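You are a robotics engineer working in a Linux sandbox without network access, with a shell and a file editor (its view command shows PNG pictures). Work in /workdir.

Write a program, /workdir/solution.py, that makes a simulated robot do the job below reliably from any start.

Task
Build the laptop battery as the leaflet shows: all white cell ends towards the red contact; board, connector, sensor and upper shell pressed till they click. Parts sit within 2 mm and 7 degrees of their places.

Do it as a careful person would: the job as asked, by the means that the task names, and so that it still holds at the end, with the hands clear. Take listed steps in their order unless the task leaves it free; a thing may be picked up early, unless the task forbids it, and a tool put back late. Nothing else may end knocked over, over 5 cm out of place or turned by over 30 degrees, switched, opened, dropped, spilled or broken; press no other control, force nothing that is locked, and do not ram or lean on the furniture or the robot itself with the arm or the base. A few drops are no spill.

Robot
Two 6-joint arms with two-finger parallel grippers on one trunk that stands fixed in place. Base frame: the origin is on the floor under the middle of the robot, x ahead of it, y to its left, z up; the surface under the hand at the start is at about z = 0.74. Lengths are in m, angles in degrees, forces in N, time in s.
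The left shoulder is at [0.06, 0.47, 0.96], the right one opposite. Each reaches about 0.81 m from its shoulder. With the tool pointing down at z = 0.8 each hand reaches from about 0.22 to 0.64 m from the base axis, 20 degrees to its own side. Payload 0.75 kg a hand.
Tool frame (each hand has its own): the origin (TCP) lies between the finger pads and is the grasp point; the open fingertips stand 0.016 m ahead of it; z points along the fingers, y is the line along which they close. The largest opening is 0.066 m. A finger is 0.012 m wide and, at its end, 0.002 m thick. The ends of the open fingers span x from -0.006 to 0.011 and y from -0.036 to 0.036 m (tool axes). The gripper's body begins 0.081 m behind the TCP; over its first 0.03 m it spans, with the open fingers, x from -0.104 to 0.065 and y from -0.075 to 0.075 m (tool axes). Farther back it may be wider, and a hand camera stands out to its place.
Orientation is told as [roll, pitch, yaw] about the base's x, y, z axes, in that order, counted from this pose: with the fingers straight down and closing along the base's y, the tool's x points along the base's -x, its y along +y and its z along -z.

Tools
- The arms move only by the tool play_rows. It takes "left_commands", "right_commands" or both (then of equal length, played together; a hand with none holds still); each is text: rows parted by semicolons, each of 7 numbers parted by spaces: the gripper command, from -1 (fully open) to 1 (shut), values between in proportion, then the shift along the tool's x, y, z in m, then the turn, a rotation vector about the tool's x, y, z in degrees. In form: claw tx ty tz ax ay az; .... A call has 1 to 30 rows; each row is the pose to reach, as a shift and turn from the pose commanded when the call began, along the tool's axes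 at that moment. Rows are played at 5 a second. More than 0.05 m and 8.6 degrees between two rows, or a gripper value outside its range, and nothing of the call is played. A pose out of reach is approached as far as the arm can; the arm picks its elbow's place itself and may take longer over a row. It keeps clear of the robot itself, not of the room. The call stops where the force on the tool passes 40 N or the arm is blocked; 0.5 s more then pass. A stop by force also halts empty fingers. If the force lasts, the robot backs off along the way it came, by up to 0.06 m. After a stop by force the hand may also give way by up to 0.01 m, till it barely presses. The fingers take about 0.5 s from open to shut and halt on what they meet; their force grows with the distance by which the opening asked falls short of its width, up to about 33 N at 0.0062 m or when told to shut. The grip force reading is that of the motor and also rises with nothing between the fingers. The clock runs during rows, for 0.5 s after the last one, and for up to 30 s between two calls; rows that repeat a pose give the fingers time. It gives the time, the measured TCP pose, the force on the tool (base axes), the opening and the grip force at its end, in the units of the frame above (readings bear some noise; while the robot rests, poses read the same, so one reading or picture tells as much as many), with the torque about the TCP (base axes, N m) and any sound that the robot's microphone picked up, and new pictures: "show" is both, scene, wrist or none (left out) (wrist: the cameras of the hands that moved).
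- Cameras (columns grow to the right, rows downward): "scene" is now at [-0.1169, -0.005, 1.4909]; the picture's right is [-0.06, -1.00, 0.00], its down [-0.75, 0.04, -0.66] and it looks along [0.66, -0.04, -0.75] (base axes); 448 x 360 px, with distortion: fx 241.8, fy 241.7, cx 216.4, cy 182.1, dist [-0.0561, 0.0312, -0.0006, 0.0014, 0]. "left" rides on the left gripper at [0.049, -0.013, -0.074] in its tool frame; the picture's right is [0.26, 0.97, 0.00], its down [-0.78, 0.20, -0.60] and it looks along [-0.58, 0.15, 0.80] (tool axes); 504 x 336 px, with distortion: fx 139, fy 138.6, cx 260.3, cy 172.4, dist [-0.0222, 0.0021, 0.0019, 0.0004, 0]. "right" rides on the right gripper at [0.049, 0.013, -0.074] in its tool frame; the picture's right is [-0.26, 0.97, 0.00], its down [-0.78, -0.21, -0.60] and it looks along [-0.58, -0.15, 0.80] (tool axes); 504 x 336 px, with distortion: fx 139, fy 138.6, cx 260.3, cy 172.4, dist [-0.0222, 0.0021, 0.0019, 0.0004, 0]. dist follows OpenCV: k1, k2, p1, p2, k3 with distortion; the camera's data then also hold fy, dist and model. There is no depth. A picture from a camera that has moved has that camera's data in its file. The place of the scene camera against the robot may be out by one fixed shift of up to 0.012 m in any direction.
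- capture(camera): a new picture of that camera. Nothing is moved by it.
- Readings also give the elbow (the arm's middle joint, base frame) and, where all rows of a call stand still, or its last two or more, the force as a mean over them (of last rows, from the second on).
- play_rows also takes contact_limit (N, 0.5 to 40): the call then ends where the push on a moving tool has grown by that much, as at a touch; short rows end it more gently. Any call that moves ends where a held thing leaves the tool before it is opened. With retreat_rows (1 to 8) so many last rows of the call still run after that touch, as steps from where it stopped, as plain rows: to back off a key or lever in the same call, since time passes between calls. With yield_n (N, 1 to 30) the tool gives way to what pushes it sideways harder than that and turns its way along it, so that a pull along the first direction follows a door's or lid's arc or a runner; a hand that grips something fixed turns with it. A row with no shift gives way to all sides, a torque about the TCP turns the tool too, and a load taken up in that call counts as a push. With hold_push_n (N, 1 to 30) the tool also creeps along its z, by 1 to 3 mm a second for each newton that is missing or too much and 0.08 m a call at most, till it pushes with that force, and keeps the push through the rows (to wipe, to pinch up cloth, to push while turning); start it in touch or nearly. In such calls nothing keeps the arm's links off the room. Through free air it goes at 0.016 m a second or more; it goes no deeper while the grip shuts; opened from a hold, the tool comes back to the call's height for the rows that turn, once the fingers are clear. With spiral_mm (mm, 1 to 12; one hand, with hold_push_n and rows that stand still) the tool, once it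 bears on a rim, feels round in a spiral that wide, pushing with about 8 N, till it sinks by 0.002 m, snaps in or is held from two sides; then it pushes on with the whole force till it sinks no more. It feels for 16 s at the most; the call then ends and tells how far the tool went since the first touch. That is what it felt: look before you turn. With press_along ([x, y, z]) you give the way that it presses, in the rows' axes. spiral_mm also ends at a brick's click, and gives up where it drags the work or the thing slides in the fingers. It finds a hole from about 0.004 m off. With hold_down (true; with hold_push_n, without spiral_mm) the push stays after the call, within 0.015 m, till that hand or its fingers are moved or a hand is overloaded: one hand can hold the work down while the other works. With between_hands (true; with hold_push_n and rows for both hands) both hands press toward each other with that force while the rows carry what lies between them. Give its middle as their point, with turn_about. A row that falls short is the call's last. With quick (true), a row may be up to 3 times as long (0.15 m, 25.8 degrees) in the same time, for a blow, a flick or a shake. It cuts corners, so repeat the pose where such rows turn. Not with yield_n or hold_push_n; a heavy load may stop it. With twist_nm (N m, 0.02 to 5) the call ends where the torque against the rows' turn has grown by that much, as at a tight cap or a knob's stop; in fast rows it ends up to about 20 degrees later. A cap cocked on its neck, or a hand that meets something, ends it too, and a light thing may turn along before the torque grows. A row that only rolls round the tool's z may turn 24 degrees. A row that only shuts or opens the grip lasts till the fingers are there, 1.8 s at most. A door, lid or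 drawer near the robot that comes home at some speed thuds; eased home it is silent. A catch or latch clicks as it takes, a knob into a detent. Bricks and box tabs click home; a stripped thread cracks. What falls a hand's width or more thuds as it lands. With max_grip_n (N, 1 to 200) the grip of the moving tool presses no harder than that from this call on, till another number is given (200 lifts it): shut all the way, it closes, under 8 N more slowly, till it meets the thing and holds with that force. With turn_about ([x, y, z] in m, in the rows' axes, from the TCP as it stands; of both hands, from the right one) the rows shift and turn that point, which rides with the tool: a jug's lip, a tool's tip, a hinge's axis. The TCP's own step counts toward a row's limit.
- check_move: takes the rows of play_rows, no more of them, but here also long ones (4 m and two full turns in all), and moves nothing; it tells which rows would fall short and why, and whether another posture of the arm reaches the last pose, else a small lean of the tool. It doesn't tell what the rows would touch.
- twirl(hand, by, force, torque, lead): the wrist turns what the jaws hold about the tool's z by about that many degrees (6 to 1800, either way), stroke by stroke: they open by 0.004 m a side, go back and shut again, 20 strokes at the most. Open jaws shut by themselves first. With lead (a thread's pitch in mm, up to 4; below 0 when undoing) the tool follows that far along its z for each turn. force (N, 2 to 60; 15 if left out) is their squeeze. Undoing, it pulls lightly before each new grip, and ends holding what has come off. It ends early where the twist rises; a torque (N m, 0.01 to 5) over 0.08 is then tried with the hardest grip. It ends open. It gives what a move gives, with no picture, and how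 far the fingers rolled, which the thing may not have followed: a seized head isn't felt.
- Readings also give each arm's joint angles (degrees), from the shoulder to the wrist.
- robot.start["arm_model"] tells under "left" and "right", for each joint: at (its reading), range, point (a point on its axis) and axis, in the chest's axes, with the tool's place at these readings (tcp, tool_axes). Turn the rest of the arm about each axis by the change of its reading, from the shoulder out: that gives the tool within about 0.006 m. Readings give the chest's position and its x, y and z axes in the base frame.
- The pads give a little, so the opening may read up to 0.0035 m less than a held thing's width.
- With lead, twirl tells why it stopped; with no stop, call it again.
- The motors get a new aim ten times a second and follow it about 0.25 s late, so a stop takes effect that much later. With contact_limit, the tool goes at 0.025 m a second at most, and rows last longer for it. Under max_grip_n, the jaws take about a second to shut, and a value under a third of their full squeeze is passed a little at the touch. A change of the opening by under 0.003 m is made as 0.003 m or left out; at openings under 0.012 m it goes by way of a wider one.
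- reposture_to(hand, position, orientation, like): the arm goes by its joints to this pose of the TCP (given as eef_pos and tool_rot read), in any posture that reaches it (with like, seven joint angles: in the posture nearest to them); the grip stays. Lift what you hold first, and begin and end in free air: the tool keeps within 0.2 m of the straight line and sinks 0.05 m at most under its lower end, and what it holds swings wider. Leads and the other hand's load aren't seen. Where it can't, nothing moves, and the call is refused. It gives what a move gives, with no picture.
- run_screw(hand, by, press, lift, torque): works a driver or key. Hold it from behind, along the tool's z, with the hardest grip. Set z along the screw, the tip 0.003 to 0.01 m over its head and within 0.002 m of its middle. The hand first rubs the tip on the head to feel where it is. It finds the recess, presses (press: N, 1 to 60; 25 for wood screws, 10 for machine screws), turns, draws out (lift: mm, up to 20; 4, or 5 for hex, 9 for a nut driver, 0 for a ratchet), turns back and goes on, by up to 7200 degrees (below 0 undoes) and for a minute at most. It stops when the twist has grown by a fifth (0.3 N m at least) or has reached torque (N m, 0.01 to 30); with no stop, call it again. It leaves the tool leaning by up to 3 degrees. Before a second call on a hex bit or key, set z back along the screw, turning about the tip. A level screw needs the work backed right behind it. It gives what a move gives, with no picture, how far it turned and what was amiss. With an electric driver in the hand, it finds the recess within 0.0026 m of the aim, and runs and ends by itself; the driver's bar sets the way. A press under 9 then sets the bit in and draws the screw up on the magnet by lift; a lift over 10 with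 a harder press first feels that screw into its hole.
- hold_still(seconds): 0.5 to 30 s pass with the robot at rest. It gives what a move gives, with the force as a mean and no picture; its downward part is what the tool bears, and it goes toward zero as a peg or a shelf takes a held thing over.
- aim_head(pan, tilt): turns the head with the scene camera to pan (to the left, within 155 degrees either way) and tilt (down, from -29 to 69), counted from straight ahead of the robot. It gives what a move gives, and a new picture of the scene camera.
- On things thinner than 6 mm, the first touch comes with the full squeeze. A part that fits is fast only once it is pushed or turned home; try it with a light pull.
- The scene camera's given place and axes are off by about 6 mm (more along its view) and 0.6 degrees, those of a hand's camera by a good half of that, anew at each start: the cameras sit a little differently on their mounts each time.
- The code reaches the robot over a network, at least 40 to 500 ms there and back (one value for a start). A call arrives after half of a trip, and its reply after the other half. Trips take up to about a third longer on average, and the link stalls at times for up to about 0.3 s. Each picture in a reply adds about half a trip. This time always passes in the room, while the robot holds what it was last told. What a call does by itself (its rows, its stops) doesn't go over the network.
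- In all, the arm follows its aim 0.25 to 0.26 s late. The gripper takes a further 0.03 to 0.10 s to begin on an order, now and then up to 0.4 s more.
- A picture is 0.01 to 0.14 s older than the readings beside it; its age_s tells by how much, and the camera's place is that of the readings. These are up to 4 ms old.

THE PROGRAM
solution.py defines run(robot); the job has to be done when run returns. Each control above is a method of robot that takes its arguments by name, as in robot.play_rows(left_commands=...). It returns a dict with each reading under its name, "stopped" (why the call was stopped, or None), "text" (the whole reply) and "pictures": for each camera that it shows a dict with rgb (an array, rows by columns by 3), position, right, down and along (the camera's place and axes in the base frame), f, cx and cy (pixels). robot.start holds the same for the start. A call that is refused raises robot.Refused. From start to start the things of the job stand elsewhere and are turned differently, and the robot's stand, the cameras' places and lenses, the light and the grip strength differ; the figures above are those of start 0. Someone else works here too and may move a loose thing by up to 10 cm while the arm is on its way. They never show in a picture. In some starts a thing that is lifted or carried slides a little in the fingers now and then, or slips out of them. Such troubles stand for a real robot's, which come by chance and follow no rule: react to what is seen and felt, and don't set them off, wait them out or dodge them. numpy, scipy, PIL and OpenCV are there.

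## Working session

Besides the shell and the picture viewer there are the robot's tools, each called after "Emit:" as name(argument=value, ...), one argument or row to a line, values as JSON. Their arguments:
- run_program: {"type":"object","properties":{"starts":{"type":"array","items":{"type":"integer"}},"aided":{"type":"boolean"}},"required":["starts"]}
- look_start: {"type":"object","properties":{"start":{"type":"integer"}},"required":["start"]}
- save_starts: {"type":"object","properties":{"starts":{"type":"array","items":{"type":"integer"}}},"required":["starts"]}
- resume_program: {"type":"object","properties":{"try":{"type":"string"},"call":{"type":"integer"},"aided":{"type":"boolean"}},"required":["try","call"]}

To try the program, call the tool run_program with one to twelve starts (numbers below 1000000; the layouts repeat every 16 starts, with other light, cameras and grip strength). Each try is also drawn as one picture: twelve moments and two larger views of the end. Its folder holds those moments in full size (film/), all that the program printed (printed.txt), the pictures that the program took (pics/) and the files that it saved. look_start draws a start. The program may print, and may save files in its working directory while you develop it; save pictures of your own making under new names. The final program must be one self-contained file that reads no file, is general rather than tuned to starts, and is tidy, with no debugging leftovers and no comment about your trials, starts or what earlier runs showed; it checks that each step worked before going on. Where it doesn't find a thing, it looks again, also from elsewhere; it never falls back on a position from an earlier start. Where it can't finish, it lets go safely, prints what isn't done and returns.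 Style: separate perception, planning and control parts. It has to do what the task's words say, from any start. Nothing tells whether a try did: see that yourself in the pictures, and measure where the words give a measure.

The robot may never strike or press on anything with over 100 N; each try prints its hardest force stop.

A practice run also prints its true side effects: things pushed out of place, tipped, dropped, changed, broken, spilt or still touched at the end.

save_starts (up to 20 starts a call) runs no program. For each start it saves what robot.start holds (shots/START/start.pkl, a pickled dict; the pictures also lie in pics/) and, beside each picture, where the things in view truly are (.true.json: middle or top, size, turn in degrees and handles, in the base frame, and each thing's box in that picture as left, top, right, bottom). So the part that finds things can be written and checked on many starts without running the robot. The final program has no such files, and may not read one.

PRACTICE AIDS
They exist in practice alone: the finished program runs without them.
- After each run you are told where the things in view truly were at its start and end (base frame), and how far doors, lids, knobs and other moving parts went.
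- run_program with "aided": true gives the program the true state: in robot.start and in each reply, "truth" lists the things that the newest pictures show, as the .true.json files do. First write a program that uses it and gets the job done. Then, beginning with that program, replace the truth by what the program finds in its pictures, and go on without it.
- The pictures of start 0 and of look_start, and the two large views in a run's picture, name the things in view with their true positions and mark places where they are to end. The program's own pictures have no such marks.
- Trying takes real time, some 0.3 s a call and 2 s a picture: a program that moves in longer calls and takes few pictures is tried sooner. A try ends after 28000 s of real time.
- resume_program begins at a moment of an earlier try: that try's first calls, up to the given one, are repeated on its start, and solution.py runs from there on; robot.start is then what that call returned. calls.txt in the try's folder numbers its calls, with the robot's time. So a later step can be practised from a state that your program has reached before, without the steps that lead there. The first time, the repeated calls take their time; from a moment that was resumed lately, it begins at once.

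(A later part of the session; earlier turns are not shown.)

```bash
cd /workdir && cat src/d_find.py src/b_models.py
```

```text
# ======================================================================================
# Perception: what is known of the things on the table
# ======================================================================================

class Part:
    """One part: loose, held by an arm, or seated in the lower shell."""

    def __init__(self, kind, T):
        self.kind, self.lying = kind, T
        self.holder = self.in_hand = self.width = None
        self.place, self.confirmed, self.shaky = None, False, False
        self.tries = self.regrasps = self.presses = 0
        self.doubt()

    def doubt(self):
        """Leave it open which way round it is."""
        self.twins, self.evidence = self.kind.twins, np.zeros(len(self.kind.twins))

    @property
    def undecided(self):
        return len(self.twins) > 1 and np.ptp(self.evidence) < 6

    @property
    def pose(self):
        return self.holder.tool @ self.in_hand if self.holder else self.lying

    def at_rest(self):
        """Its pose, no deeper in the table than a hand may be out; contacts and the upper shell never lie askew."""
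        kind, T = self.kind, self.lying
        if kind in (*CONTACTS, LID):
            up = T[:3, np.abs(T[2, :3]).argmax()]
            T = about(shift(T[:3, 3]), to_vector(swing(up * np.sign(up[2]), Z))) @ T
        low = T[2, 3] - (kind.half[0] if kind is CELL else kind.half[np.abs(T[2, :3]).argmax()])
        return shift(max(TABLE_Z - 1.3 - low, 0) * Z) @ T

    def toppled(self):
        """How it would lie after falling to either side, if it stands on a narrow side."""
        T, half = self.at_rest(), self.kind.half
        if self.kind in (CELL, LID) or abs(T[2, 0]) > 0.5:
            return []
        height, across = np.abs(T[2, :3]) @ half, unit(T[:3, 0] * (1, 1, 0))
        foot = shift(T[:3, 3] - height * Z)
        return [about(foot @ shift(k * half[0] * across), np.r_[0, 0, 0, 90 * k * np.cross(Z, across)]) @ T for k in (-1, 1)]

    def reframe(self, spin):
        """Give the part other axes, as one of its symmetries allows."""
        self.lying = self.lying @ spin
        if self.holder:
            self.in_hand = self.in_hand @ spin

    def grasped(self, arm, width):
        """The shutting fingers bring the part in line with themselves."""
        T = inv(arm.tool) @ self.lying
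        axes = T[:3, :3]
        if self.kind is CELL:
            across = unit(Y - axes[:, 1] * axes[1, 1])
        else:
            across = axes[:, np.abs(axes[1]).argmax()]
        T = about(shift(T[:3, 3]), to_vector(swing(across * np.sign(across[1]), Y))) @ T
        T[1, 3] = 0
        self.holder, self.in_hand, self.width, self.confirmed = arm, T, width, True
        self.tries = self.presses = 0

    def released(self):
        self.lying, self.holder, self.shaky = self.pose, None, True

    @property
    def dropped(self):
        return self.holder.gap < (0.5 if self.kind is BOARD else 0.45 * self.width)


class Sighting(collections.namedtuple("Sighting", "kind pose share agreement twins evidence")):
    """A fitted pose, how well tones and edges bear it out, and which other ways round the part may be."""

    @property
    def seen(self):
        if self.kind is LID:
            return self.agreement > 0.3
        return self.share > 0.15 or self.share > -0.3 and self.agreement > 0.15

    @property
    def score(self):
        return self.share + 2 * self.agreement


def calibrate_camera(arm, views):
    """Find how the camera truly sits on the hand, from the fingers in its pictures."""
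    def sight(view):
        return view, lambda x: fingers(view.pose @ inv(arm.mount @ from_vector(x)), view.gap), ()

    fit = Fit([sight(view) for view in views], [3, 3, 9, 0.35, 0.35, 0.35]).search().search((1.6, 0.8), 300).refine()
    trace_fit("mount " + arm.side, fit)  #dev
    arm.mount = arm.mount @ from_vector(fit.x)


class Bench:
    """The lower shell in its nest, which all positions are told against, the parts and the rest."""

    def __init__(self):
        self.shell, self.play, self.clutter = None, np.zeros(3), None
        self.parts, self.decoys, self.last_seen = [], [], {}

    def seat(self, place):
        return self.shell @ place

    def seat_part(self, part, place):
        part.place, part.lying = place, self.seat(place)

    def nest(self, play):
        return self.shell @ from_vector([play[0], play[1], 0, 0, 0, play[2]])

    def in_shell(self, part):
        return (np.abs(apply(inv(self.shell), part.pose[:3, 3])[:2]) < (36, 125)).all()

    def solids(self, but=None):
        """What stands in the way of a hand; the shell is told in full for a part that lies in it."""
        fine = but and not but.holder and self.in_shell(but)
        shell = [(SHELL, self.shell), (NEST, self.shell)] if fine else [(SHELL_SOLID, self.shell)]
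        return shell + [(TRUNK, UPRIGHT)] + [(part.kind.solid, part.lying) for part in self.parts
                                             if part is not but and not part.holder]

    def around(self, view, but=None):
        """The bodies that may hide something in a hand's picture, or lie behind it."""
        return view.hand + [(part.kind.shape, part.pose) for part in self.parts if part is not but]

    def liking(self, kind, laid_out, points, on_rest):
        """How likely a part is at some points: near the shell, near where it was, and contacts on their rest."""
        def beyond(spot, radius):
            return (np.linalg.norm((points - spot)[..., :2], axis=-1) - radius).clip(0) / 200

        lost = [beyond(spot, 120).clip(max=0.3) for spot in self.last_seen.get(kind, [])]
        return 0.4 * on_rest * (laid_out and kind in CONTACTS) - beyond(self.shell[:3, 3], 370) - (np.min(lost, 0) if lost else 0)

    def take_stock(self, views, kinds, laid_out):
        """Find the parts that are missing in the list; things that were mistaken for one count less."""
        listed = [(part.kind.shape, part.pose) for part in self.parts]
        survey = Survey(views, listed + [(SHELL_SOLID, self.shell)]) if laid_out else Survey(
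            views, listed, [(SHELL, self.shell), (NEST, self.nest(self.play))])
        for kind in kinds:
            missing, liking = len(kind.places) - len(self.of_kind(kind)), functools.partial(self.liking, kind, laid_out)
            found = [(score - 0.2 * sum(k is kind and distance(T, D)[0] < 15 for k, D in self.decoys), T)
                     for mark in kind.marks[:1 if laid_out else 2] if missing
                     for score, T in survey.find(kind, mark, missing + 5, liking)]
            found.sort(key=lambda one: -one[0])
            note("found", kind.name, [(round(s, 2), *T[:3, 3].round()) for s, T in found[:missing + 4]])  #dev
            for score, T in found:
                others = self.of_kind(kind)
                if score > 0.1 and len(others) < len(kind.places) and all(distance(T, one.pose)[0] > 14 for one in others):
                    self.parts.append(Part(kind, T))
                    self.parts[-1].confirmed, self.parts[-1].shaky = laid_out, not laid_out
        self.clutter = self.clutter or survey.clutter(self.solids())

    def of_kind(self, kind):
        return [part for part in self.parts if part.kind is kind]

    def register(self, view, wide=False):
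        """Correct an arm's calibration by the shell and its nest in one of its pictures."""
        arm = view.arm
        tool, doubt = arm.place(view).tool, arm.calibration.doubt()

        def place(x):
            back = about(tool, -doubt @ x[:6])
            return [(SHELL, back @ self.shell), (NEST, back @ self.nest(self.play + x[6:]))]

        fit = Fit([(view, place, self.around(view))], [1] * 6 + [0.3, 0.3, 0.1], reach=330.0 if wide else 240.0)
        if wide:
            fit.search((6.0, 3.0, 1.6), 4000)
        fit.search((1.6, 0.8), 300).refine()
        trace_fit("shell " + arm.side, fit)  #dev
        if fit.agreement < 0.2 or fit.length < 300:
            return False
        found = np.linalg.solve(doubt, to_vector(inv(from_vector(-doubt @ fit.x[:6]))))
        floor = np.linalg.inv(doubt) * 0.05
        covariance = np.linalg.inv(np.eye(6) + np.linalg.inv(4 * fit.covariance[:6, :6] + floor @ floor.T))
        arm.calibration.learn(found, covariance)
        self.play = (self.play + fit.x[6:]).clip(-1.5, 1.5)
        arm.place(view)
        return True

    def follow(self, part, views, spread, bodies, tag):
        """Fit bodies(x, twin), of which the first is the part, and weigh which way round it is."""
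        def fitted(twin, x=None):
            sights = [(view, lambda x: bodies(x, twin), self.around(view, part) + [(SHELL, self.shell)])
                      for view in views]
            fit = Fit(sights, spread, x)
            (fit.search(swarm=600) if x is None else fit).refine()
            body, *beside = bodies(fit.x, twin)
            evidence, share = likeness(views[-1], body, beside + sights[-1][2], 0.7) or (0.0, 0.0)
            if part.kind is CONNECTOR:
                evidence = pins_seen(views[-1], body[1], beside + sights[-1][2])
            elif part.kind is LID:
                evidence = window_seen(views[-1], body[1], beside + sights[-1][2])
            elif part.kind is CELL:
                evidence = 600 * fit.agreement + 120 * share
            return fit, body[1], evidence, share

        fits = [fitted(UPRIGHT)]
        fits += [fitted(twin, None if part.kind is CELL else fits[0][0].x) for twin in part.twins[1:]]
        evidence = part.evidence + [evidence for _, _, evidence, _ in fits]
        order = np.argsort(-evidence, kind="stable")
        order = order[evidence[order] > evidence.max() - 150]
        fit, T, _, share = fits[order[0]]
        trace_fit("%s %s" % (tag, part.kind.name), fit, "share %.2f" % share, evidence - evidence.max())  #dev
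        found = Sighting(part.kind, T, share, fit.agreement, inv(part.twins[order[0]]) @ part.twins[order], evidence[order])
        trace_case(self, part, views, spread, bodies, tag, T, found.seen)  #dev
        return found

    def locate(self, part, views, spread):
        """Fit a part that lies free to pictures of it, and tell whether it is there.
        It may have fallen over, and a long one may have been pushed along its length."""
        if part.kind in (*CONTACTS, LID) and not self.in_shell(part):
            spread = np.minimum(spread, (20, 20, 2.5, 1, 1, 20))

        def fitted(start, spread):
            return self.follow(part, views, spread, lambda x, twin: [
                (part.kind.shape, about(shift(start[:3, 3]), x) @ start @ twin)], "lying")

        found = fitted(part.at_rest(), spread)
        if found.score < 1.7 and part.kind.half[1] > 30 and spread[0] > 5 and (part.kind is LID or not self.in_shell(part)):
            step, count = min(0.4 * part.kind.half[1], 25), 3 if part.kind is LID else 2
            pushed = max((fitted(part.at_rest() @ shift(0, k * step, 0), spread) for k in range(-count, count + 1) if k),
                         key=lambda sighting: sighting.score)
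            found = pushed if pushed.score > found.score + 0.2 and pushed.agreement > found.agreement else found
        for start in part.toppled() if part.shaky and not self.in_shell(part) else ():
            fallen = fitted(start, (6, 6, 2.5, 1, 1, 10))
            if fallen.share > 0.3 and fallen.agreement > found.agreement and fallen.score > found.score + 0.1:
                found = fallen
        if found.seen:
            part.lying, part.twins, part.evidence, part.shaky = found.pose, found.twins, found.evidence, False
            part.lying = part.lying if self.in_shell(part) else part.at_rest()
        return found.seen

    def locate_held(self, part, view, spread):
        """Fit the way in which a part sits in the fingers; the spread is told at their tips."""
        def bodies(x, twin):
            return [(part.kind.shape, view.tool @ about(TIP, x) @ part.in_hand @ twin)]

        found = self.follow(part, [view], spread, bodies, "held")
        part.in_hand, part.twins, part.evidence = inv(view.tool) @ found.pose, found.twins, found.evidence

    def locate_offered(self, part, views, spread):
        """Where the taking arm, by its own calibration, sees a part that the other hand holds."""
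        start = part.lying

        def bodies(x, twin):
            T = about(shift(start[:3, 3]), x[:6]) @ start
            return [(part.kind.shape, T @ twin)] + fingers(T @ inv(about(TIP, x[6:]) @ part.in_hand), part.holder.gap + 1)

        found = self.follow(part, views, np.r_[spread, 0.7, 0.3, 0.7, 2, 2, 1], bodies, "offered")
        part.lying, part.twins, part.evidence = found.pose, found.twins, found.evidence
        part.in_hand = part.in_hand @ min(part.kind.twins, key=lambda twin: distance(start @ twin, part.lying)[1])

    def lose(self, part):
        """Strike a part from the list: it is not where or what it was thought to be."""
        if part.holder or part.confirmed:
            self.last_seen.setdefault(part.kind, []).insert(0, part.pose[:3, 3])
        self.decoys += [] if part.holder else [(part.kind, part.lying)]
        self.parts.remove(part)
        part.holder = None

    def offset(self, part, place):
        """How far the ends of a part are from where they belong: aside, along and up."""
        seat = self.seat(place)
        ends = np.outer((-1, 1), part.kind.half[1] * Y)
        offsets = [apply(inv(seat) @ part.pose @ spin, ends) - ends for spin in part.kind.alike[:2]]
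        return min(offsets, key=np.linalg.norm)
# ======================================================================================
# What the things look like. Every part has its origin in its middle and, when it is in
# place, the axes of the base frame. Tones are told against a table of TABLE_TONE.
# ======================================================================================

TABLE_TONE = np.array([130.0, 130.0, 130.0])
GREY, DARK, BLACK, METAL = (122, 121, 121), (58, 58, 58), (45, 44, 43), (200, 196, 190)
RED, WHITE, LABEL, PINK = (190, 72, 68), (222, 217, 206), (230, 230, 225), (185, 125, 140)
YELLOW, BLUE, ORANGE, GREEN = (205, 177, 55), (75, 115, 192), (225, 132, 65), (68, 156, 91)


def finger_shape(side):
    """One finger of a shut gripper in the tool frame; its inner face is toed in."""
    def inner(x, z):
        return x, side * (0.1 + 0.102 * (16 - z)), z

    def outer(x, z):
        return x, side * (1.5 + 0.44 * (16 - max(z, -38))), z

    face = [(7.8, 16), (-2.1, 16), (-24.6, -45), (18.1, -38)]
    loop = [(19 + 6.8 * np.cos(a), -51.5 + 6.8 * np.sin(a)) for a in np.radians([-90, -60, -30, 0, 25, 50])]
    shape = Shape().box((-19, 17.3), (side * 6.8, side * 24.5), (-85, -57), BLACK, False)
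    for corners in (face + [(-25.6, -57), (18.1, -57)], loop + [face[3], (0, -57)]):
        shape.hull([f(*corner) for corner in corners for f in (inner, outer)], BLACK)
    return shape.lines([(inner(*face[0]), inner(*face[1])), (inner(*face[1]), inner(*face[2])),
                        (inner(*face[0]), inner(*face[3])), (outer(*face[0]), outer(*face[3])),
                        (inner(*face[0]), outer(*face[0])), (inner(1, -0.8), inner(-17.6, -53.7)),
                        (inner(1, -0.8), inner(9, -42))])


OPEN = 66.0
DOWN = np.diag([-1.0, 1, -1, 1])
TIP = shift(3, 0, 16)
FINGERS = {side: finger_shape(side) for side in (-1, 1)}


def fingers(tool, gap):
    return [(shape, tool @ shift(0, side * gap / 2, 0)) for side, shape in FINGERS.items()]


def grey(tone):
    return tone, tone, tone


def shell_shape():
    """The lower shell; its origin is on the table under its middle."""
    shape = Shape().box((-28, 15.75), (-112, 112), (0, 2.05), grey(108), False)
    shape.box((15.75, 28), (-112, 112), (0, 2.05), grey(52), False)
    shape.box((28, 34), (-112, 112), (-1, 0), grey(75), False)
    for k in (-1, 1):
        shape.box((k * 26.65, k * 28), (-112, 112), (0, 9), grey(105), False)
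        shape.box((-28, 28), (k * 110.65, k * 112), (0, 9), grey(105), False)
        shape.box((k * 25, k * 26.65), (-110.65, 110.65), (0, 11.1), grey(112), False)
        shape.box((-26.65, 26.65), (k * 109.1, k * 110.65), (0, 11.1), grey(112), False)
        shape.box((-25, 15.75), (k * 107.55, k * 109.1), (2.05, 8.25), DARK if k > 0 else RED)
    for x, y, z in (28, 112, (0, 9)), (26.65, 110.65, (9, 11.1)), (25, 109.1, (2.05, 11.1)):
        shape.lines(Shape().box((-x, x), (-y, y), z, GREY).edges)
    shape.box((15.75, 18), (-109.1, 109.1), (2.05, 11), GREY)
    for y in (-102.2, -99.45), (-82.75, -79.95), (-75.15, -72.4), (-37.7, -34), (-2.1, 0.6), (101.45, 104.2):
        shape.box((18, 25), y, (2.05, 9.7), grey(110))
    for y in (-70, 0, 70):
        shape.box((-6.1, -3.1), (y - 32.65, y + 32.65), (2.05, 10.5), grey(135))
        for k, x in itertools.product((-1, 1), ((-25, -23.2), (13.95, 15.75))):
            shape.box(x, (y + k * 32.65, y + k * 31.1), (2.05, 4), grey(70))
    return shape


def nest_shape():
    shape = Shape().box((34.15, 39.55), (-113, 113), (0, 4.25), METAL)
    for k in (-1, 1):
        for x in (-34.15, 34.15), (34.15, 39.55):
            shape.box(x, (k * 113, k * 128), (0, 4.25), METAL)
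        for x in (-34.15, -28.87), (28.87, 34.15):
            shape.box(x, (k * 96.3, k * 113), (0, 4.25), METAL)
    return shape


SHELL, NEST = shell_shape(), nest_shape()
SHELL_SOLID = Shape().box((-28, 28), (-112, 112), (0, 11.1), GREY).box((-34, 39.5), (-128, 128), (0, 4.25), GREY)
TRUNK = Shape().box((-100, 145), (-600, 600), (600, 920), BLACK)
FLOOR, RIM, REST_HEIGHT = 2.05, 11.1, 6.0


UPRIGHT, FACE_UP, FACE_DOWN = np.eye(4), turn(Y, 90), turn(Y, -90)


def turned(rest, step=180, axis=Z):
    return [turn(axis, angle) @ rest for angle in range(0, 360, step)]


class Mark(collections.namedtuple("Mark", "colour height width length rests middle", defaults=[(0, 0, 0)])):
    """A patch of colour over the table, the ways in which a part may lie along it, and where it is on the part."""


class Kind:
    """A kind of part.
    places: where it goes in the lower shell (x, y, turn).
    marks: how it shows from afar as it is laid out, and how else after a fall.
    alike: turns that change nothing. twins: turns that change only its looks.
    mouth, tilt: how high over its seat it meets its neighbours, and how steeply it is led in.
    catch: how high over its seat it is held up till it is pressed and clicks; 0 if it has no catch.
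    plain: how plainly it shows against the lower shell, and so how far a picture of it there is trusted."""

    def __init__(self, name, shape, half, places, marks, alike=(UPRIGHT,), twins=(),
                 mouth=7.65, tilt=10.0, catch=0.0, base=FLOOR, plain=0.8):
        self.name, self.shape, self.half = name, shape, np.array(half, float)
        self.places = [shift(x, y, base + half[2]) @ turn(Z, angle) for x, y, angle in places]
        self.marks, self.alike, self.twins = marks, np.array(alike), np.array([UPRIGHT, *twins])
        self.mouth, self.tilt, self.catch, self.plain = mouth, tilt, catch, plain
        self.cloud = self.half * np.array(list(itertools.product((-1, 1), np.linspace(-1, 1, 3 + int(half[1] / 8)), (-1, 1))))
        self.solid = Shape().hull(np.concatenate(shape.corners).clip(-self.half, self.half), GREY)


def contact(name, colour, places, glare=0.0, plain=0.4):
    """Bright things look a little larger than they are, by their glare."""
    shape = Shape().box(*np.outer(np.add((2, 20, 9), glare), (-1, 1)), colour)
    for k in (-1, 1):
        shape.patch((2 + glare) * k, (-16, 16), (-4.5, 4.5), grey(150))
    marks = Mark(colour, 22, 6, 40, [UPRIGHT]), Mark(colour, 6, 18, 40, [FACE_UP])
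    return Kind(name, shape, (2, 20, 9), [(-4.6, y, 90) for y in places], marks, alike=turned(UPRIGHT),
                mouth=RIM - FLOOR, plain=plain)


CHIPS = -32.0, 0.0, 32.0


def board_shape():
    shape = Shape().box((-1, 1), (-50, 50), (-4.4, 9), YELLOW).box((-3.1, 3.1), (-50, 50), (-9, -4.4), grey(68))
    for k, y in itertools.product((-1, 1), CHIPS):
        shape.box((k, 2.55 * k), (y - 6.9, y + 6.9), (-2.2, 6), grey(78))
    return shape


PIN_PITCH = 4.1


def connector_shape():
    shape = Shape().box((-3, 3), (-17, 17), (-12, 12), BLUE)
    for y in PIN_PITCH * np.arange(-3, 4):
        shape.box((-2, 2), (y - 0.8, y + 0.8), (12, 12.02), (200, 180, 130), False)
    return shape


def sensor_shape():
    return Shape().box((-3.3, 3.3), (-8.3, 8.3), (-9.3, 9.3), ORANGE).patch(-3.3, (-5.2, 5.2), (-2.7, 5.9), (190, 185, 180))


def cell_shape():
    return Rod(9, (-32.5, -23.7, 32.5), (WHITE, GREEN)).disc(0, 0.39, grey(160)).disc(-1, 0.84, grey(160))


def lid_shape():
    shape = Shape().box((-28, 28), (-112, 112), (-7.5, 7.5), grey(114))
    return shape.patch((-20.05, 14.15), (-25.4, 95.15), 7.5, LABEL).patch((17.8, 25.3), (-72.4, -37.7), 7.5, BLACK)


MINUS = contact("minus contact", grey(50), [105], plain=0.2)
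BRIDGE = contact("bridge contact", WHITE, [35, -35], 0.13)
PLUS = contact("plus contact", RED, [-105])
BOARD = Kind("control board", board_shape(), (3.1, 50, 9), [(21.5, 51.0, 0)],
             [Mark(YELLOW, 7, 14, 100, turned(FACE_UP), (0, 0, 2))], twins=[turn(X, 180)], tilt=4.0, catch=1.0)
CONNECTOR = Kind("connector", connector_shape(), (3, 17, 12), [(21.5, -55.05, 0)],
                 [Mark(BLUE, 7, 24, 34, [FACE_UP]), Mark(BLUE, 20, 8, 34, [UPRIGHT])], twins=[turn(X, 180)], catch=4.0)
SENSOR = Kind("heat sensor", sensor_shape(), (3, 8, 9), [(21.5, -91.1, 0)],
              [Mark(ORANGE, 7, 18, 18, turned(FACE_UP, 90)), Mark(ORANGE, 7, 18, 18, turned(FACE_DOWN, 90)[:2] + [UPRIGHT])],
              twins=[turn(X, a) for a in (90, 180, 270)], tilt=17.0, catch=1.0)
CELL = Kind("battery cell", cell_shape(), (9, 32.5, 9),
            [(x, y, 0) for x in (6.35, -15.55) for y in (70, 0, -70)], [Mark(GREEN, 11, 18, 56, turned(UPRIGHT), (0, 4.4, 0))],
            alike=turned(UPRIGHT, 10, Y), twins=[shift(0, 8.8, 0) @ turn(Z, 180)], mouth=18.0, tilt=8.0)
LID = Kind("upper battery shell", lid_shape(), (28, 112, 7.5), [(0, 0, 0)],
           [Mark(LABEL, 15, 34, 120, turned(UPRIGHT), (-3, 35, 7.5))], twins=[shift(-5.9, 69.75, 0) @ turn(Z, 180)],
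           mouth=17.0, tilt=0.7, catch=1.0, base=9.0)
CONTACTS = MINUS, BRIDGE, PLUS
KINDS = *CONTACTS, BOARD, CONNECTOR, SENSOR, CELL, LID
```

```bash
cd /workdir && cat dev/trace.py && ls runs | tail -15 && grep -n -i "pop" runs/019_*/log.txt | cut -c1-260
```

```text
import pickle, time, os
np.set_printoptions(suppress=True,linewidth=220,precision=2)
TR=dict(calls=[],fits=[],t0=time.time(),ims=[],n=0,verbose=True)
def trace_call(arm,free):
    TR['calls'].append((arm.side,arm.chain.inverse(arm.command),arm.q.copy(),arm.way.copy(),free,arm.reply['t'],np.r_[arm.reply[arm.side+'_wrist_force'],arm.reply[arm.side+'_wrist_torque']],arm.gap,arm.opening))
    TR['t']=arm.reply['t']
    txt=[l for l in arm.reply['text'].split('\n') if any(k in l for k in('sound','click','thud','crack','heard'))]
    if txt: note('SOUND',txt)
    if arm.reply['stopped']: note('STOPPED',str(arm.reply['stopped'])[:160].replace('\n',' '))
    if 'out of reach' in arm.reply['text']: note('SHORT',[l[:170] for l in arm.reply['text'].split('\n') if 'out of reach' in l])
    if truth_of(arm.reply): TR['truth']=truth_of(arm.reply)
def fmt(a):
    if hasattr(a,'_fields'): return ' '.join('%s %.1f'%x for x in zip(a._fields,a))
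    if isinstance(a,np.ndarray): return '['+' '.join('%.1f'%x for x in a.ravel())+']'
    if isinstance(a,list) and a and isinstance(a[0],tuple): return ' '.join('('+','.join(str(x) if not isinstance(x,(float,np.floating)) else '%g'%round(float(x),2) for x in t)+')' for t in a)
    return str(a)
def note(*a):
    with open('log.txt','a') as f: print('[%d %.0f]'%(TR['robot']._n,TR.get('t',0)),*map(fmt,a),file=f)
def trace_start(job):
    TR['robot']=job.rig.robot; TR['job']=job
    if 'dev_start' in globals(): dev_start(job)
def state_of(job):
    B=job.bench
    return dict(n=TR['robot']._n,shell=B.shell,play=B.play,clutter=B.clutter.__dict__,
        parts=[dict(p.__dict__,kind=KINDS.index(p.kind),holder=None,place=None if p.place is None else [q is p.place for q in p.kind.places].index(True)) for p in B.parts],
        arms=[dict(cal=(a.calibration.x,a.calibration.P,a.calibration.q),lag=(a.lag.x,a.lag.P),mount=a.mount,gain=a.gain,way=a.way,opening=a.opening,command=a.command) for a in job.rig.arms])
def trace_step(job,kind,place):
    k=[p is place for _,p in job.steps].index(True); note('=== STEP',k,kind.name,'cpu %.0f'%time.process_time())
    os.makedirs('st',exist_ok=True); pickle.dump(state_of(job),open('st/%d.pkl'%k,'wb'))
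def picture_of(view,bodies,others=(),label='',size=330,focus=None):
    o=Outline(view,bodies,others,400)
    px=o.locate(o.edges(bodies))[0] if len(o.edge) else np.array([[0,0],[view.width,view.height]])
    lo,hi=px.min(0)-10,px.max(0)+10
    if focus is not None: lo,hi=focus[:2],focus[2:]
    c,h=(np.add(lo,hi))/2,max(np.subtract(hi,lo).max()/2,35); z=size/(2*h)
    M=np.array([[-z,0,size/2+z*c[0]],[0,-z,size/2+z*c[1]]])
    im=cv2.warpAffine(view.rgb.clip(0,255).astype(np.uint8)[:,:,::-1],M,(size,size),flags=cv2.INTER_CUBIC)
    im=((im/255.)**.7*255).astype(np.uint8)
    for u,v in px@M[:,:2].T+M[:,2]:
        if 0<=u<size-1 and 0<=v<size-1: im[int(v+.5),int(u+.5)]=(255,0,255)
    cv2.putText(im,label,(3,13),0,.42,(0,255,255),1)
    return im
def keep_image(im):
    os.makedirs('fit',exist_ok=True); cv2.imwrite('fit/%03d.jpg'%TR['n'],im,[cv2.IMWRITE_JPEG_QUALITY,92]); TR['n']+=1
def trace_fit(tag,fit,*more):
    if not TR['verbose']: return
    view,place,others=fit.sights[-1]
    note(' fit',TR['n'],tag,'agr %.2f len %d'%(fit.agreement,fit.length),fit.x[:6],*more)
    keep_image(picture_of(view,place(fit.x),others,'%d %s %.2f'%(TR['n'],tag,fit.agreement)))
def trace_end():
    pickle.dump(TR['calls'],open('calls.pkl','wb')); note('real %.0f cpu %.0f'%(time.time()-TR['t0'],time.process_time()))
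def truth_of(o):
    t=o.get('truth',[]); return t['things'] if isinstance(t,dict) else t
def truth_pose(t):
    T=shift(np.array(t['centre'])*1000); n=t['name']
    if 'contact' in n: return T@turn(Z,t['yaw'])
    if n in('control board','connector','heat sensor'): return T@turn(Z,t['yaw']+270)@turn(Y,t['tilt'])
    return T@turn(Z,t['yaw']+90)@turn(X,0)
LIMIT,STEP_LIMIT=3200,600
class Enough(BaseException): pass
def trace_view(view): view.n=TR['robot']._n; view.truth=truth_of(view.arm.reply); view.side=view.arm.side; view.gain=view.arm.gain
def trace_move(job):
    if TR.get('t',0)>LIMIT or TR.get('t',0)-TR['t_step']>STEP_LIMIT: note('OUT OF TIME'); trace_end(); raise Enough
_step=trace_step
def trace_step(job,kind,place): TR['t_step']=TR.get('t',0); _step(job,kind,place)
_run=run
def run(robot):
    try: _run(robot)
    except Enough: print('out of time')
TR['cases']=[]
def true_frame(B):
    y=min((-90,-40,10,60,110,160),key=lambda y:abs(y-B.shell[1,3])); x=min((448,498),key=lambda x:abs(x-B.shell[0,3]))
    return B.shell@shift(-x,-y,-740)
def trace_case(B,part,views,spread,bodies,tag,T,seen):
    start=bodies(np.zeros(len(spread)),UPRIGHT)[0][1]; v=views[-1]; F=true_frame(B); true=None
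    ts=[t for t in v.truth if t['name']==part.kind.name]
    if ts:
        t=min(ts,key=lambda t:np.linalg.norm(apply(F,np.array(t['centre'])*1000)-start[:3,3])); c=apply(F,np.array(t['centre'])*1000)
        true=dict(t,at=c); d=T[:3,3]-c
        note('   truth',tag,'err',d,'tool',d@v.tool[:3,:3],'start off %.1f'%np.linalg.norm(start[:3,3]-c),'tilt',t['tilt'],'' if seen else 'UNSEEN')
    TR['cases'].append(dict(fit=TR['n']-1,tag=tag,kind=KINDS.index(part.kind),start=start,T=T,seen=seen,spread=np.array(spread),true=true,F=F,shell=B.shell,twins=part.twins,
        in_hand=part.in_hand,holder_gap=part.holder.gap if part.holder else None,others=[(KINDS.index(p.kind),p.pose) for p in B.parts if p is not part],
        views=[dict(n=w.n,side=w.side,pose=w.pose,tool=w.tool,gap=w.gap,gain=w.gain,q=w.q) for w in views]))
_end=trace_end
def trace_end(): pickle.dump(TR['cases'],open('cases.pkl','wb')); _end()
017_start78
017_start79
018_start65
019_start80
019_start81
019_start82
019_start83
019_start85
019_start86
019_start87
019_start89
019_start90
019_start91
019_start93
019_start95
runs/019_start80/log.txt:690:[628 1385] SOUND ['heard: pop']
runs/019_start82/log.txt:412:[369 760] SOUND ['heard: pop']
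runs/019_start86/log.txt:271:[231 572] SOUND ['heard: pop']
runs/019_start89/log.txt:662:[586 1116] SOUND ['heard: pop']
runs/019_start91/log.txt:653:[654 1180] SOUND ['heard: pop']
```

```bash
cd /workdir && cat dev/t_rel.py; cat dev/sl.py; cat dev/at.py
```

```text
from lib import *
import re
for d in sorted(glob.glob('/workdir/runs/%s_start*'%sys.argv[1])):
    calls=pickle.load(open(d+'/calls.pkl','rb')); log=open(d+'/log.txt').read().split('\n'); ts=np.array([c[5] for c in calls]); step=0; out=[]
    for i,l in enumerate(log):
        m=re.search(r'=== STEP (\d+)',l)
        if m: step=int(m.group(1))
        m=re.match(r'\[(\d+) (\d+)\] level toe (\S+) heel (\S+) back \S+ across (\S+)',l)
        if m and 7<=step<=12:
            k=np.abs(ts-int(m.group(2))).argmin(); B,arms,P=load_state(d.split('/')[-1],step+1); arm=arms[calls[k][0]=='right']
            T=[arm.calibration.tool(calls[j][2]) for j in(k,k+1,k+2)]; S=inv(B.shell); tips=[(S@t@TIP)[:3,3] for t in T]; t=S@T[0]
            B.parts=[p for p in B.parts if p.place is not None and p.place is not CELL.places[step-7]]
            cl=[clearance(apply(T[j],finger_cloud(o))[None],[(p.kind.solid,p.lying) for p in B.parts])[0] for j,o in((0,18),(2,22))]
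            pop=any('pop' in x for x in log[i:i+3])
            out.append('%d:r%+3.0f z%.0f%+.1f%+.1f x%+.1f c%.1f/%.1f%s'%(step-7,np.degrees(np.arcsin(t[0,2])),tips[0][2],tips[1][2]-tips[0][2],tips[2][2]-tips[0][2],tips[2][0]-CELL.places[step-7][0,3],*cl,' POP' if pop else ''))
    print(d[-2:],' | '.join(out))
import sys,re,glob
# sl.py RUNPREFIX steps... : terse one-line-per-attempt view of steps
pat=sys.argv[1]; want=set(map(int,sys.argv[2].split(','))); W=int(sys.argv[3]) if len(sys.argv)>3 else 2500
for f in sorted(glob.glob('/workdir/runs/%s*/log.txt'%pat)):
    k=-1; out=[]
    for l in open(f):
        m=re.search(r'=== STEP (\d+)',l)
        if m: k=int(m.group(1))
        if k not in want: continue
        n,t,s=re.match(r'\[(\d+) (\d+)\] (.*)',l.rstrip()).groups()
        if s.startswith(' '):
            if 'REPAIRED' in s: out.append('REP')
            continue
        v=re.findall(r'-?\d+\.\d',s); w=s.split()[0]
        if w=='===': out.append('\n STEP%d@%s'%(k,t))
        elif w=='plan': out.append('\n  [%s] plan %s %s'%(n,re.search(r' (\d+\.\d|inf) ',s).group(1),''.join(('L' if a=='left' else 'R')+('~' if b=='True' else '') for a,b in re.findall(r'\((left|right),(\w+)\)',s))))
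        elif w=='hover': out.append('|')
        elif w=='dip': out.append('d(%s b%s a%s)'%(v[0],v[2],v[3]))
        elif w=='slide': out.append('s(%s b%s)'%(v[0],v[2]))
        elif w=='heel': out.append('h(%s)'%v[1])
        elif w=='level': out.append('LV(%s %s)'%(v[0],v[1]))
        elif w=='down': out.append('DN(%s %s)'%(v[0],v[1]))
        elif w=='press': out.append('p%s'%s.split()[1])
        elif w=='SOUND': out.append('*%s*'%re.sub(r".*heard: |'\]",'',s))
        elif w=='gap': out.append('g%s/%s'%(v[0],v[1]))
        elif w=='at': out.append('@%s'%(v[2]))
        elif w=='TROUBLE': out.append('T:'+s[8:][:11]+'..'+s[-12:])
        elif w=='review': out.append('REV(%s)%s'%(' '.join(v),s.split(']')[-1]))
        elif w=='found': out.append('found'+s[s.find('('):][:34])
        else: out.append(s[:60])
    print('#####',f.split('/')[-2],' '.join(out)[:W])
# at.py RUN x y z n0 n1 [radius]: crops round a base-frame point in all pictures (told poses)
from lib import *
run=glob.glob('/workdir/runs/%s*'%sys.argv[1])[0]; P=np.array(list(map(float,sys.argv[2:5]))); n0,n1=int(sys.argv[5]),int(sys.argv[6]); R=float(sys.argv[7]) if len(sys.argv)>7 else 70
far=float(sys.argv[8]) if len(sys.argv)>8 else 330
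ims=[]
for f in sorted(glob.glob(run+'/pics/*.json'),key=lambda f:int(os.path.basename(f).split('_')[0])):
    n=int(os.path.basename(f).split('_')[0])
    if not n0<=n<=n1 or 'true' in f: continue
    j=json.load(open(f)); j['rgb']=cv2.imread(f[:-5]+'.png')[:,:,::-1]; v=View(j); p=apply(inv(v.pose),P); px=v.pixels(p)
    if p[2]<20 or not v.inside(px) or (np.linalg.norm(p)>far and 'scene' not in f): continue
    h=R*v.lens[0,0]/p[2]; z=110/h*(1 if 'scene' in f else -1); M=np.array([[z,0,110-z*px[0]],[0,z,110-z*px[1]]])
    im=cv2.warpAffine(v.rgb.astype(np.uint8)[:,:,::-1],M,(220,220),flags=cv2.INTER_CUBIC); im=((im/255.)**.7*255).astype(np.uint8)
    cv2.circle(im,(110,110),2,(255,0,255),-1); cv2.putText(im,os.path.basename(f)[:-5],(3,13),0,.45,(0,255,255),1); ims.append(im)
print(len(ims))
if len(ims)>36: ims=[ims[int(k)] for k in np.linspace(0,len(ims)-1,36)]
ims+= [0*ims[0]]*(-len(ims)%6); cv2.imwrite('/workdir/v/a.png',np.vstack([np.hstack(ims[k:k+6]) for k in range(0,len(ims),6)]))
```

```bash
cd /workdir && sed -n 235,290p runs/019_start86/log.txt | cut -c1-220; sed -n 228,236p runs/019_start86/calls.txt | cut -c1-300
```

```text
[204 507] hover toe 12.5 heel 19.2 back 2.4 across 0.1
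[205 509] dip toe 1.0 heel 8.0 back 2.1 across 0.2 wanted 0.7
[206 511] slide toe 0.5 heel 7.1 back -1.2 across -0.1
[207 512] heel toe 0.7 heel 4.3 back -1.3 across -0.1
[208 514] level toe 1.6 heel 1.3 back -1.4 across -0.3
[209 515]  fit 91 shell left agr 0.44 len 2989 [1.0 0.6 0.3 0.2 0.5 -0.6]
[209 515]  fit 92 held control board agr 0.33 len 547 [-0.2 0.0 0.1 0.3 -0.8 -0.0] share 0.34 [0.0]
[209 515]    truth held err [0.7 -0.3 -2.6] tool [-0.4 0.7 2.5] start off 2.5 tilt 1 
[209 515] down toe 0.2 heel -1.4 back -0.4 across 0.0
[210 518] press 6 reads 11 [-0.1 0.4 -0.3]
[211 519] press 8 reads 13 [-0.1 0.4 -0.3]
[212 520] press 10 reads 15 [-0.2 0.3 -0.4]
[213 521] press 12 reads 19 [-0.2 0.3 -0.4]
[214 522] SOUND ['heard: snap']
[214 522] press 14 reads 20 [0.2 0.3 -1.4]
[218 529]  fit 93 shell left agr 0.38 len 3467 [-1.1 -0.3 -0.8 -0.4 -0.3 -0.1]
[218 529] === STEP 5 connector cpu 71
[218 529] plan connector 8.6 (left,False) (right,True) [567.5 255.0 743.0]
[220 539]   pins side -1 facing 0.61 shown 57 period 6.8 swing 0.364 share 1.71
[220 539]   pins side 1 facing 0.61 shown 57 period 6.8 swing 0.364 share 1.71
[220 539]  fit 94 lying connector agr 0.49 len 258 [2.6 0.7 -0.9 -0.7 0.4 1.2] share 0.70 [-8.3 0.0]
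[220 539]    truth lying err [0.1 0.7 -0.9] tool [-0.3 -0.1 1.1] start off 2.5 tilt 90 
[220 539] plan connector 9.5 (left,False) (right,True) (left,True) [570.1 255.7 742.1]
[223 552]  fit 95 lying connector agr 0.55 len 189 [-0.3 0.0 -0.0 1.0 -0.3 -0.3] share 0.94 [0.0 -8.3]
[223 552]    truth lying err [-0.2 0.8 -0.9] tool [-0.8 -0.7 0.6] start off 1.1 tilt 90 
[223 552]   window 37 shown 1.00
[223 552]   window 76 shown 0.23
[223 552]  fit 96 lying upper battery shell agr 0.63 len 610 [1.7 -0.9 -0.7 -0.1 -0.0 1.7] share 0.72 [0.0 -116.8]
[223 552]    truth lying err [-0.8 0.6 -0.2] tool [-1.0 -0.4 -0.3] start off 3.0 tilt 0 
[224 554]  fit 97 lying connector agr 0.48 len 385 [-0.0 -0.2 -0.2 -0.4 0.1 -0.1] share 0.81 [0.0 -8.3]
[224 554]    truth lying err [-0.2 0.5 -1.1] tool [-0.9 -0.4 0.8] start off 1.2 tilt 90 
[227 558] at the grasp left [0.5 -0.4 -0.0]
[228 560] gap 22.7 of 24.0
[229 562]  fit 98 held connector agr 0.43 len 171 [1.0 -0.1 -0.1 -0.2 1.0 0.2] share 0.52 [0.0 -8.3]
[229 562]    truth held err [-0.4 0.9 -2.1] tool [-1.6 -0.8 1.5] start off 3.1 tilt 90 
[229 562] plan connector 6.1 (left,False) (right,True) (left,True) [572.6 256.9 767.9]
[231 572] SOUND ['heard: pop']
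[232 573]  fit 99 held connector agr 0.43 len 171 [-0.3 0.1 -0.3 0.9 0.7 0.7] share 0.78 [0.0 -8.3]
[232 573]    truth held err [0.3 -0.1 0.2] tool [0.2 -0.4 -0.0] start off 0.7 tilt 93 
[234 578]  fit 100 offered connector agr 0.27 len 379 [0.9 3.5 -4.5 1.7 -0.2 0.7] share 0.74 [0.0 -8.3]
[234 578]    truth offered err [1.2 3.4 -4.2] tool [-1.4 -1.7 5.1] start off 0.4 tilt 93 
[235 580]  fit 101 offered connector agr 0.24 len 770 [0.3 0.2 0.1 0.8 0.2 0.4] share 0.56 [0.0 -8.3]
[235 580]    truth offered err [1.6 3.6 -4.1] tool [-1.7 -1.7 5.2] start off 5.6 tilt 93 
[239 586] at the grasp right [0.7 1.2 1.5]
[240 588] gap 5.3 of 6.0
[244 597]  fit 102 held connector agr 0.20 len 132 [1.5 -0.3 -0.4 0.5 0.1 -0.5] share 0.33 [0.0 -8.3]
[244 597]    truth held err [1.2 3.1 -2.5] tool [-1.3 -0.6 3.9] start off 5.2 tilt 94 
[244 597] plan connector 4.0 (right,False) (left,True) [389.2 9.1 849.5]
[245 602]  fit 103 held connector agr 0.25 len 136 [0.4 -0.2 -0.5 -0.8 0.9 -0.0] share 0.59 [0.0 -8.3]
[245 602]    truth held err [-0.7 2.7 -3.3] tool [-1.4 -0.5 4.1] start off 5.0 tilt 42 
[247 608]   pins side 1 facing 0.90 shown 57 period 3.9 swing 0.153 share 1.46
[247 608]   pins side -1 facing 0.90 shown 57 period 3.9 swing 0.152 share 1.45
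[247 608]  fit 104 offered connector agr 0.21 len 343 [1.7 -4.3 1.7 0.1 0.1 -0.6] share 0.62 [0.0 -15.3]
[247 608]    truth offered err [1.0 -2.6 -1.6] tool [-1.0 0.8 2.9] start off 3.8 tilt 42 
[248 609]   pins side 1 facing 0.86 shown 57 period 4.6 swing 0.230 share 1.64
[248 609]   pins side -1 facing 0.86 shown 57 period 4.6 swing 0.230 share 1.64
228 561.7 s play_rows
229 567.0 s play_rows
230 571.8 s play_rows
231 572.9 s play_rows
232 576.2 s play_rows
233 577.9 s play_rows
234 580.1 s play_rows
235 581.8 s play_rows
236 583.4 s play_rows
```

```bash
cd /workdir && dev/py dev/t_rel.py 019; dev/py dev/t_rel.py 017
```

```text
80 0:r+10 z14-0.8-4.3 x-2.1 c1.0/0.9 | 1:r -1 z15-3.6-4.9 x-1.6 c5.0/4.4 | 2:r+20 z17-2.7-2.6 x+0.2 c1.1/0.1 POP | 3:r+10 z15-1.5-3.3 x-0.4 c1.7/1.1 | 4:r +9 z13-0.8+0.0 x+2.6 c1.3/-1.4 | 5:r+11 z18-2.7-7.3 x-1.7 c3.5/0.9
81 0:r+10 z15-2.1-1.9 x-2.1 c1.9/1.9 | 1:r+11 z16-2.5-2.6 x-1.4 c3.8/2.9 | 2:r+20 z18-3.6-4.8 x-3.1 c1.4/2.6 | 3:r+10 z16-1.8-1.2 x+1.0 c2.9/1.2 | 4:r+12 z19-1.8-2.7 x-2.4 c6.3/4.7 | 5:r+19 z14-0.8+0.5 x+3.4 c2.4/0.8
82 0:r+19 z16-3.4-1.8 x+3.4 c0.8/-1.3 POP | 1:r +0 z14-1.3-1.4 x-2.0 c3.7/4.5 | 2:r+21 z15-1.2-0.1 x-0.4 c2.9/0.6 | 3:r+10 z13-1.8-1.7 x+3.1 c0.1/-2.1 | 4:r +1 z17-3.4-3.4 x-1.1 c2.4/1.6 | 5:r+10 z17-2.8-4.3 x-1.4 c3.1/2.6
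83 0:r+20 z16-1.9-0.9 x+0.4 c3.7/1.7 | 1:r+10 z17-3.2-3.2 x-1.9 c3.1/3.1 | 2:r+21 z16-2.2-0.0 x-1.8 c0.8/1.8 | 3:r -0 z17-1.5-1.7 x-0.7 c2.8/2.1 | 4:r+11 z17-1.5-3.0 x-2.5 c4.5/4.0 | 5:r -0 z16-2.5-3.3 x-2.0 c4.0/1.0
85 0:r+20 z16-1.9-0.8 x+2.3 c3.0/-0.1 | 1:r+10 z14-1.5-3.7 x-3.0 c4.0/2.9 | 2:r+30 z14-0.5+0.4 x+2.8 c1.9/-1.6 | 3:r+11 z15-1.8-2.2 x+1.9 c3.0/-0.6 | 4:r+10 z15-1.9-3.3 x-2.1 c4.4/2.8 | 5:r -0 z15-1.7-4.8 x-2.1 c1.1/0.9
86 0:r+10 z15-1.6-3.2 x-2.1 c1.0/1.5 | 1:r -0 z17-1.0-1.2 x+0.2 c3.2/3.1 | 2:r+21 z15-1.7-0.1 x-1.3 c1.9/1.4 | 3:r +0 z18-1.0-2.1 x-1.7 c3.3/2.9 | 4:r +1 z14-1.0-1.4 x-1.2 c2.2/1.6 | 5:r +9 z17-2.1-3.3 x-2.4 c4.8/3.4
87 0:r+10 z17-2.2-2.1 x-0.8 c0.6/1.1 | 1:r+11 z14-1.9-0.5 x+2.5 c2.4/1.4 | 2:r+21 z17-2.3-3.9 x-3.0 c1.4/3.1 | 3:r +9 z21-2.0-2.0 x-2.3 c6.4/5.8 | 4:r+10 z19-2.1-2.1 x-1.8 c6.7/4.2 | 5:r+10 z15-1.1-1.0 x-1.6 c4.5/2.9
89 0:r+20 z18-3.3-2.5 x+0.1 c3.3/1.8 | 1:r+11 z16-3.1-3.9 x-3.4 c4.9/5.0 | 2:r+21 z15-2.0-1.6 x+1.4 c0.8/-1.0 POP | 3:r +9 z17-3.3-5.6 x-2.0 c3.1/2.8 | 4:r+10 z16-3.6-3.9 x-0.9 c2.3/1.8 | 5:r +9 z17-4.6-5.6 x-2.1 c4.2/2.8
90 0:r+10 z15-2.1-2.0 x-2.1 c0.2/1.9 | 1:r+11 z17-2.6-2.8 x-1.5 c3.2/2.9 | 2:r+21 z18-3.2-2.8 x-2.0 c1.6/2.3 | 3:r+10 z19-1.0-2.5 x-1.0 c5.9/4.0 | 4:r+10 z14-2.3-2.1 x+2.4 c0.6/-1.2 | 5:r+10 z18-0.2-2.3 x-4.6 c7.7/6.5
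91 0:r+20 z17-1.8+0.3 x+2.6 c3.3/1.1 POP | 1:r+11 z15-2.5-2.1 x+0.5 c3.1/2.5 | 2:r+20 z19-4.3-3.6 x-1.5 c1.7/1.5 | 3:r+10 z15-1.2-0.8 x-0.2 c4.4/1.6 | 4:r+28 z16-0.5+0.5 x+3.5 c5.0/3.4 | 5:r+30 z19-1.5-1.7 x-1.7 c8.8/8.4
93 0:r+10 z14-1.5-3.6 x-1.6 c-1.8/0.7 | 1:r+10 z17-3.3-3.8 x-3.6 c4.6/5.1 | 2:r+10 z18+0.0-0.3 x+0.8 c-0.5/-0.5 | 3:r +9 z15-1.3-3.3 x-1.1 c1.9/1.9 | 4:r+11 z18-1.5-4.2 x-3.3 c4.9/4.6 | 5:r +1 z13-1.1-1.4 x-1.2 c1.9/0.6
95 0:r -1 z14-1.2-1.4 x-1.0 c-1.3/-1.1 | 1:r +1 z15-0.9-4.2 x-1.9 c1.1/0.2 | 2:r+20 z17-0.8-2.1 x+0.3 c0.1/0.1 | 3:r +0 z17-1.0-1.7 x-2.3 c3.4/3.5 | 4:r +9 z16-1.6-2.5 x-0.6 c3.5/1.5 | 5:r+11 z17-2.7-2.4 x+0.3 c3.1/1.6
64 0:r+10 z17+0.4-0.9 x-0.1 c2.1/0.9 | 1:r +0 z17+0.4+0.9 x+2.4 c5.5/4.8 | 2:r+20 z16-0.0+0.4 x+0.5 c1.9/0.2 | 3:r -0 z12+0.0+0.3 x-0.7 c1.0/0.5 | 4:r +1 z16+0.0+0.1 x-1.8 c3.6/2.3 | 5:r+10 z19+0.8+1.1 x-1.4 c5.4/5.8
65 0:r+19 z18+0.1+0.2 x+0.8 c3.8/2.6 | 0:r+12 z22-0.0+0.2 x+5.8 c3.8/4.4 | 0:r+17 z17+0.6+0.6 x+3.7 c-0.8/-0.9 | 1:r+11 z17+0.9+1.1 x+3.2 c4.8/5.3 | 2:r+20 z17-0.4-0.4 x+0.1 c1.9/0.1 | 2:r+10 z16-0.1+0.2 x+0.5 c6.1/7.0 | 3:r+10 z15+0.3+0.5 x+1.6 c2.7/1.4 | 4:r+11 z19+1.8+2.1 x+2.5 c4.3/4.3 | 5:r+10 z18-0.5-0.5 x+0.1 c4.7/3.4
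67 
68 0:r+10 z16+0.1+0.3 x+0.7 c1.7/0.4 | 1:r -0 z14-0.0+0.1 x-0.1 c2.1/2.0 | 2:r+19 z23+0.2+0.2 x+3.8 c-0.3/0.5 | 3:r+10 z18+0.2+0.4 x+2.2 c3.6/2.2 | 4:r +0 z20+0.4+1.0 x+2.1 c3.8/2.4 | 5:r -0 z16+0.3+0.3 x-1.9 c3.5/2.3
69 0:r+10 z14+0.0-0.1 x+0.0 c-0.1/0.1 | 1:r+11 z18+1.0-0.3 x+0.1 c3.2/3.1 | 2:r+29 z22+0.4-1.0 x+2.7 c0.2/0.2 | 3:r+11 z15+2.6+2.3 x+1.4 c2.0/1.3 | 4:r+11 z15+0.4-4.1 x-2.1 c4.6/2.6 | 5:r+10 z17+1.8+1.9 x+1.0 c4.3/3.9
71 0:r+10 z15-0.2+0.1 x-0.5 c1.9/0.7 | 1:r+11 z15+2.1+2.3 x+3.0 c3.3/4.8 | 2:r+20 z21+0.3+0.6 x-0.7 c2.7/1.1 | 3:r +9 z20+0.8+1.1 x+2.5 c5.1/4.7 | 4:r +9 z16-0.9-4.5 x-1.0 c2.9/1.8 | 5:r+10 z15+0.0+0.1 x+1.9 c1.7/0.7
72 0:r+20 z17+2.5+2.7 x+3.6 c1.0/3.3 | 1:r+10 z18-0.2-0.3 x+0.9 c5.7/5.0 | 2:r+20 z17-0.3-0.5 x-1.5 c2.8/1.6 | 3:r+10 z18+0.1+0.5 x+2.0 c3.4/3.0 | 4:r +9 z14+0.2+0.4 x+2.3 c1.1/-0.7 | 5:r+10 z16+0.4+0.4 x+0.2 c4.1/2.8
74 0:r+20 z17+0.2+0.1 x-0.5 c4.7/3.3 | 1:r+11 z16+0.7+0.7 x+2.1 c2.7/2.8 | 2:r+20 z18+1.0+1.6 x+3.1 c1.0/2.0 | 3:r -0 z15+1.5+1.2 x+0.4 c2.1/1.2 | 4:r+10 z17+1.6+1.6 x+2.8 c2.9/2.9 | 5:r +9 z16+0.3-0.9 x+1.4 c3.0/0.8
75 0:r+10 z16+0.3+0.6 x+0.4 c2.1/0.8 | 1:r+11 z17+0.9+1.1 x+1.4 c2.9/3.9 | 2:r+29 z18+0.8+1.7 x+2.2 c1.5/-0.0 | 3:r+10 z19-0.0+0.0 x+1.7 c3.9/2.2 | 4:r+10 z20+1.9+1.9 x+2.5 c5.3/5.2 | 5:r +9 z14+2.1+2.3 x+2.1 c2.2/1.0
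76 0:r+20 z16+0.4+0.6 x+2.1 c0.9/0.5 | 1:r -0 z15+0.0+0.2 x+0.6 c5.1/5.2 | 2:r+11 z15+0.0-0.1 x-1.9 c2.0/1.0 | 3:r+10 z15+1.4+1.7 x+3.5 c0.8/0.8 | 4:r -0 z12-0.0-1.2 x-0.6 c1.2/-0.1 | 5:r+10 z15+0.1+0.0 x-1.3 c4.1/2.8
78 0:r+11 z17-0.0+0.2 x+1.5 c2.2/0.0 | 1:r -1 z16+0.7+0.8 x+2.5 c3.6/4.4 | 2:r+11 z15-0.1+0.2 x+0.3 c-0.8/-0.4 | 3:r +0 z18+0.1+0.5 x+0.9 c3.8/2.1 | 4:r -0 z14+0.1+0.2 x+0.8 c2.0/-0.3 | 5:r +2 z19+1.1+2.0 x-1.2 c-0.2/2.0
79 0:r+20 z16+0.1+0.2 x-2.1 c4.9/4.1 | 1:r +1 z14+2.5+1.4 x+3.0 c1.6/2.5 | 2:r+20 z18-2.8-1.6 x-1.2 c1.8/1.1 | 3:r +0 z14+1.2+1.4 x+0.5 c1.9/0.9 | 4:r -0 z18-1.4-1.0 x-2.5 c4.8/3.8 | 5:r+10 z17-2.2-2.1 x+0.4 c3.9/1.8
```

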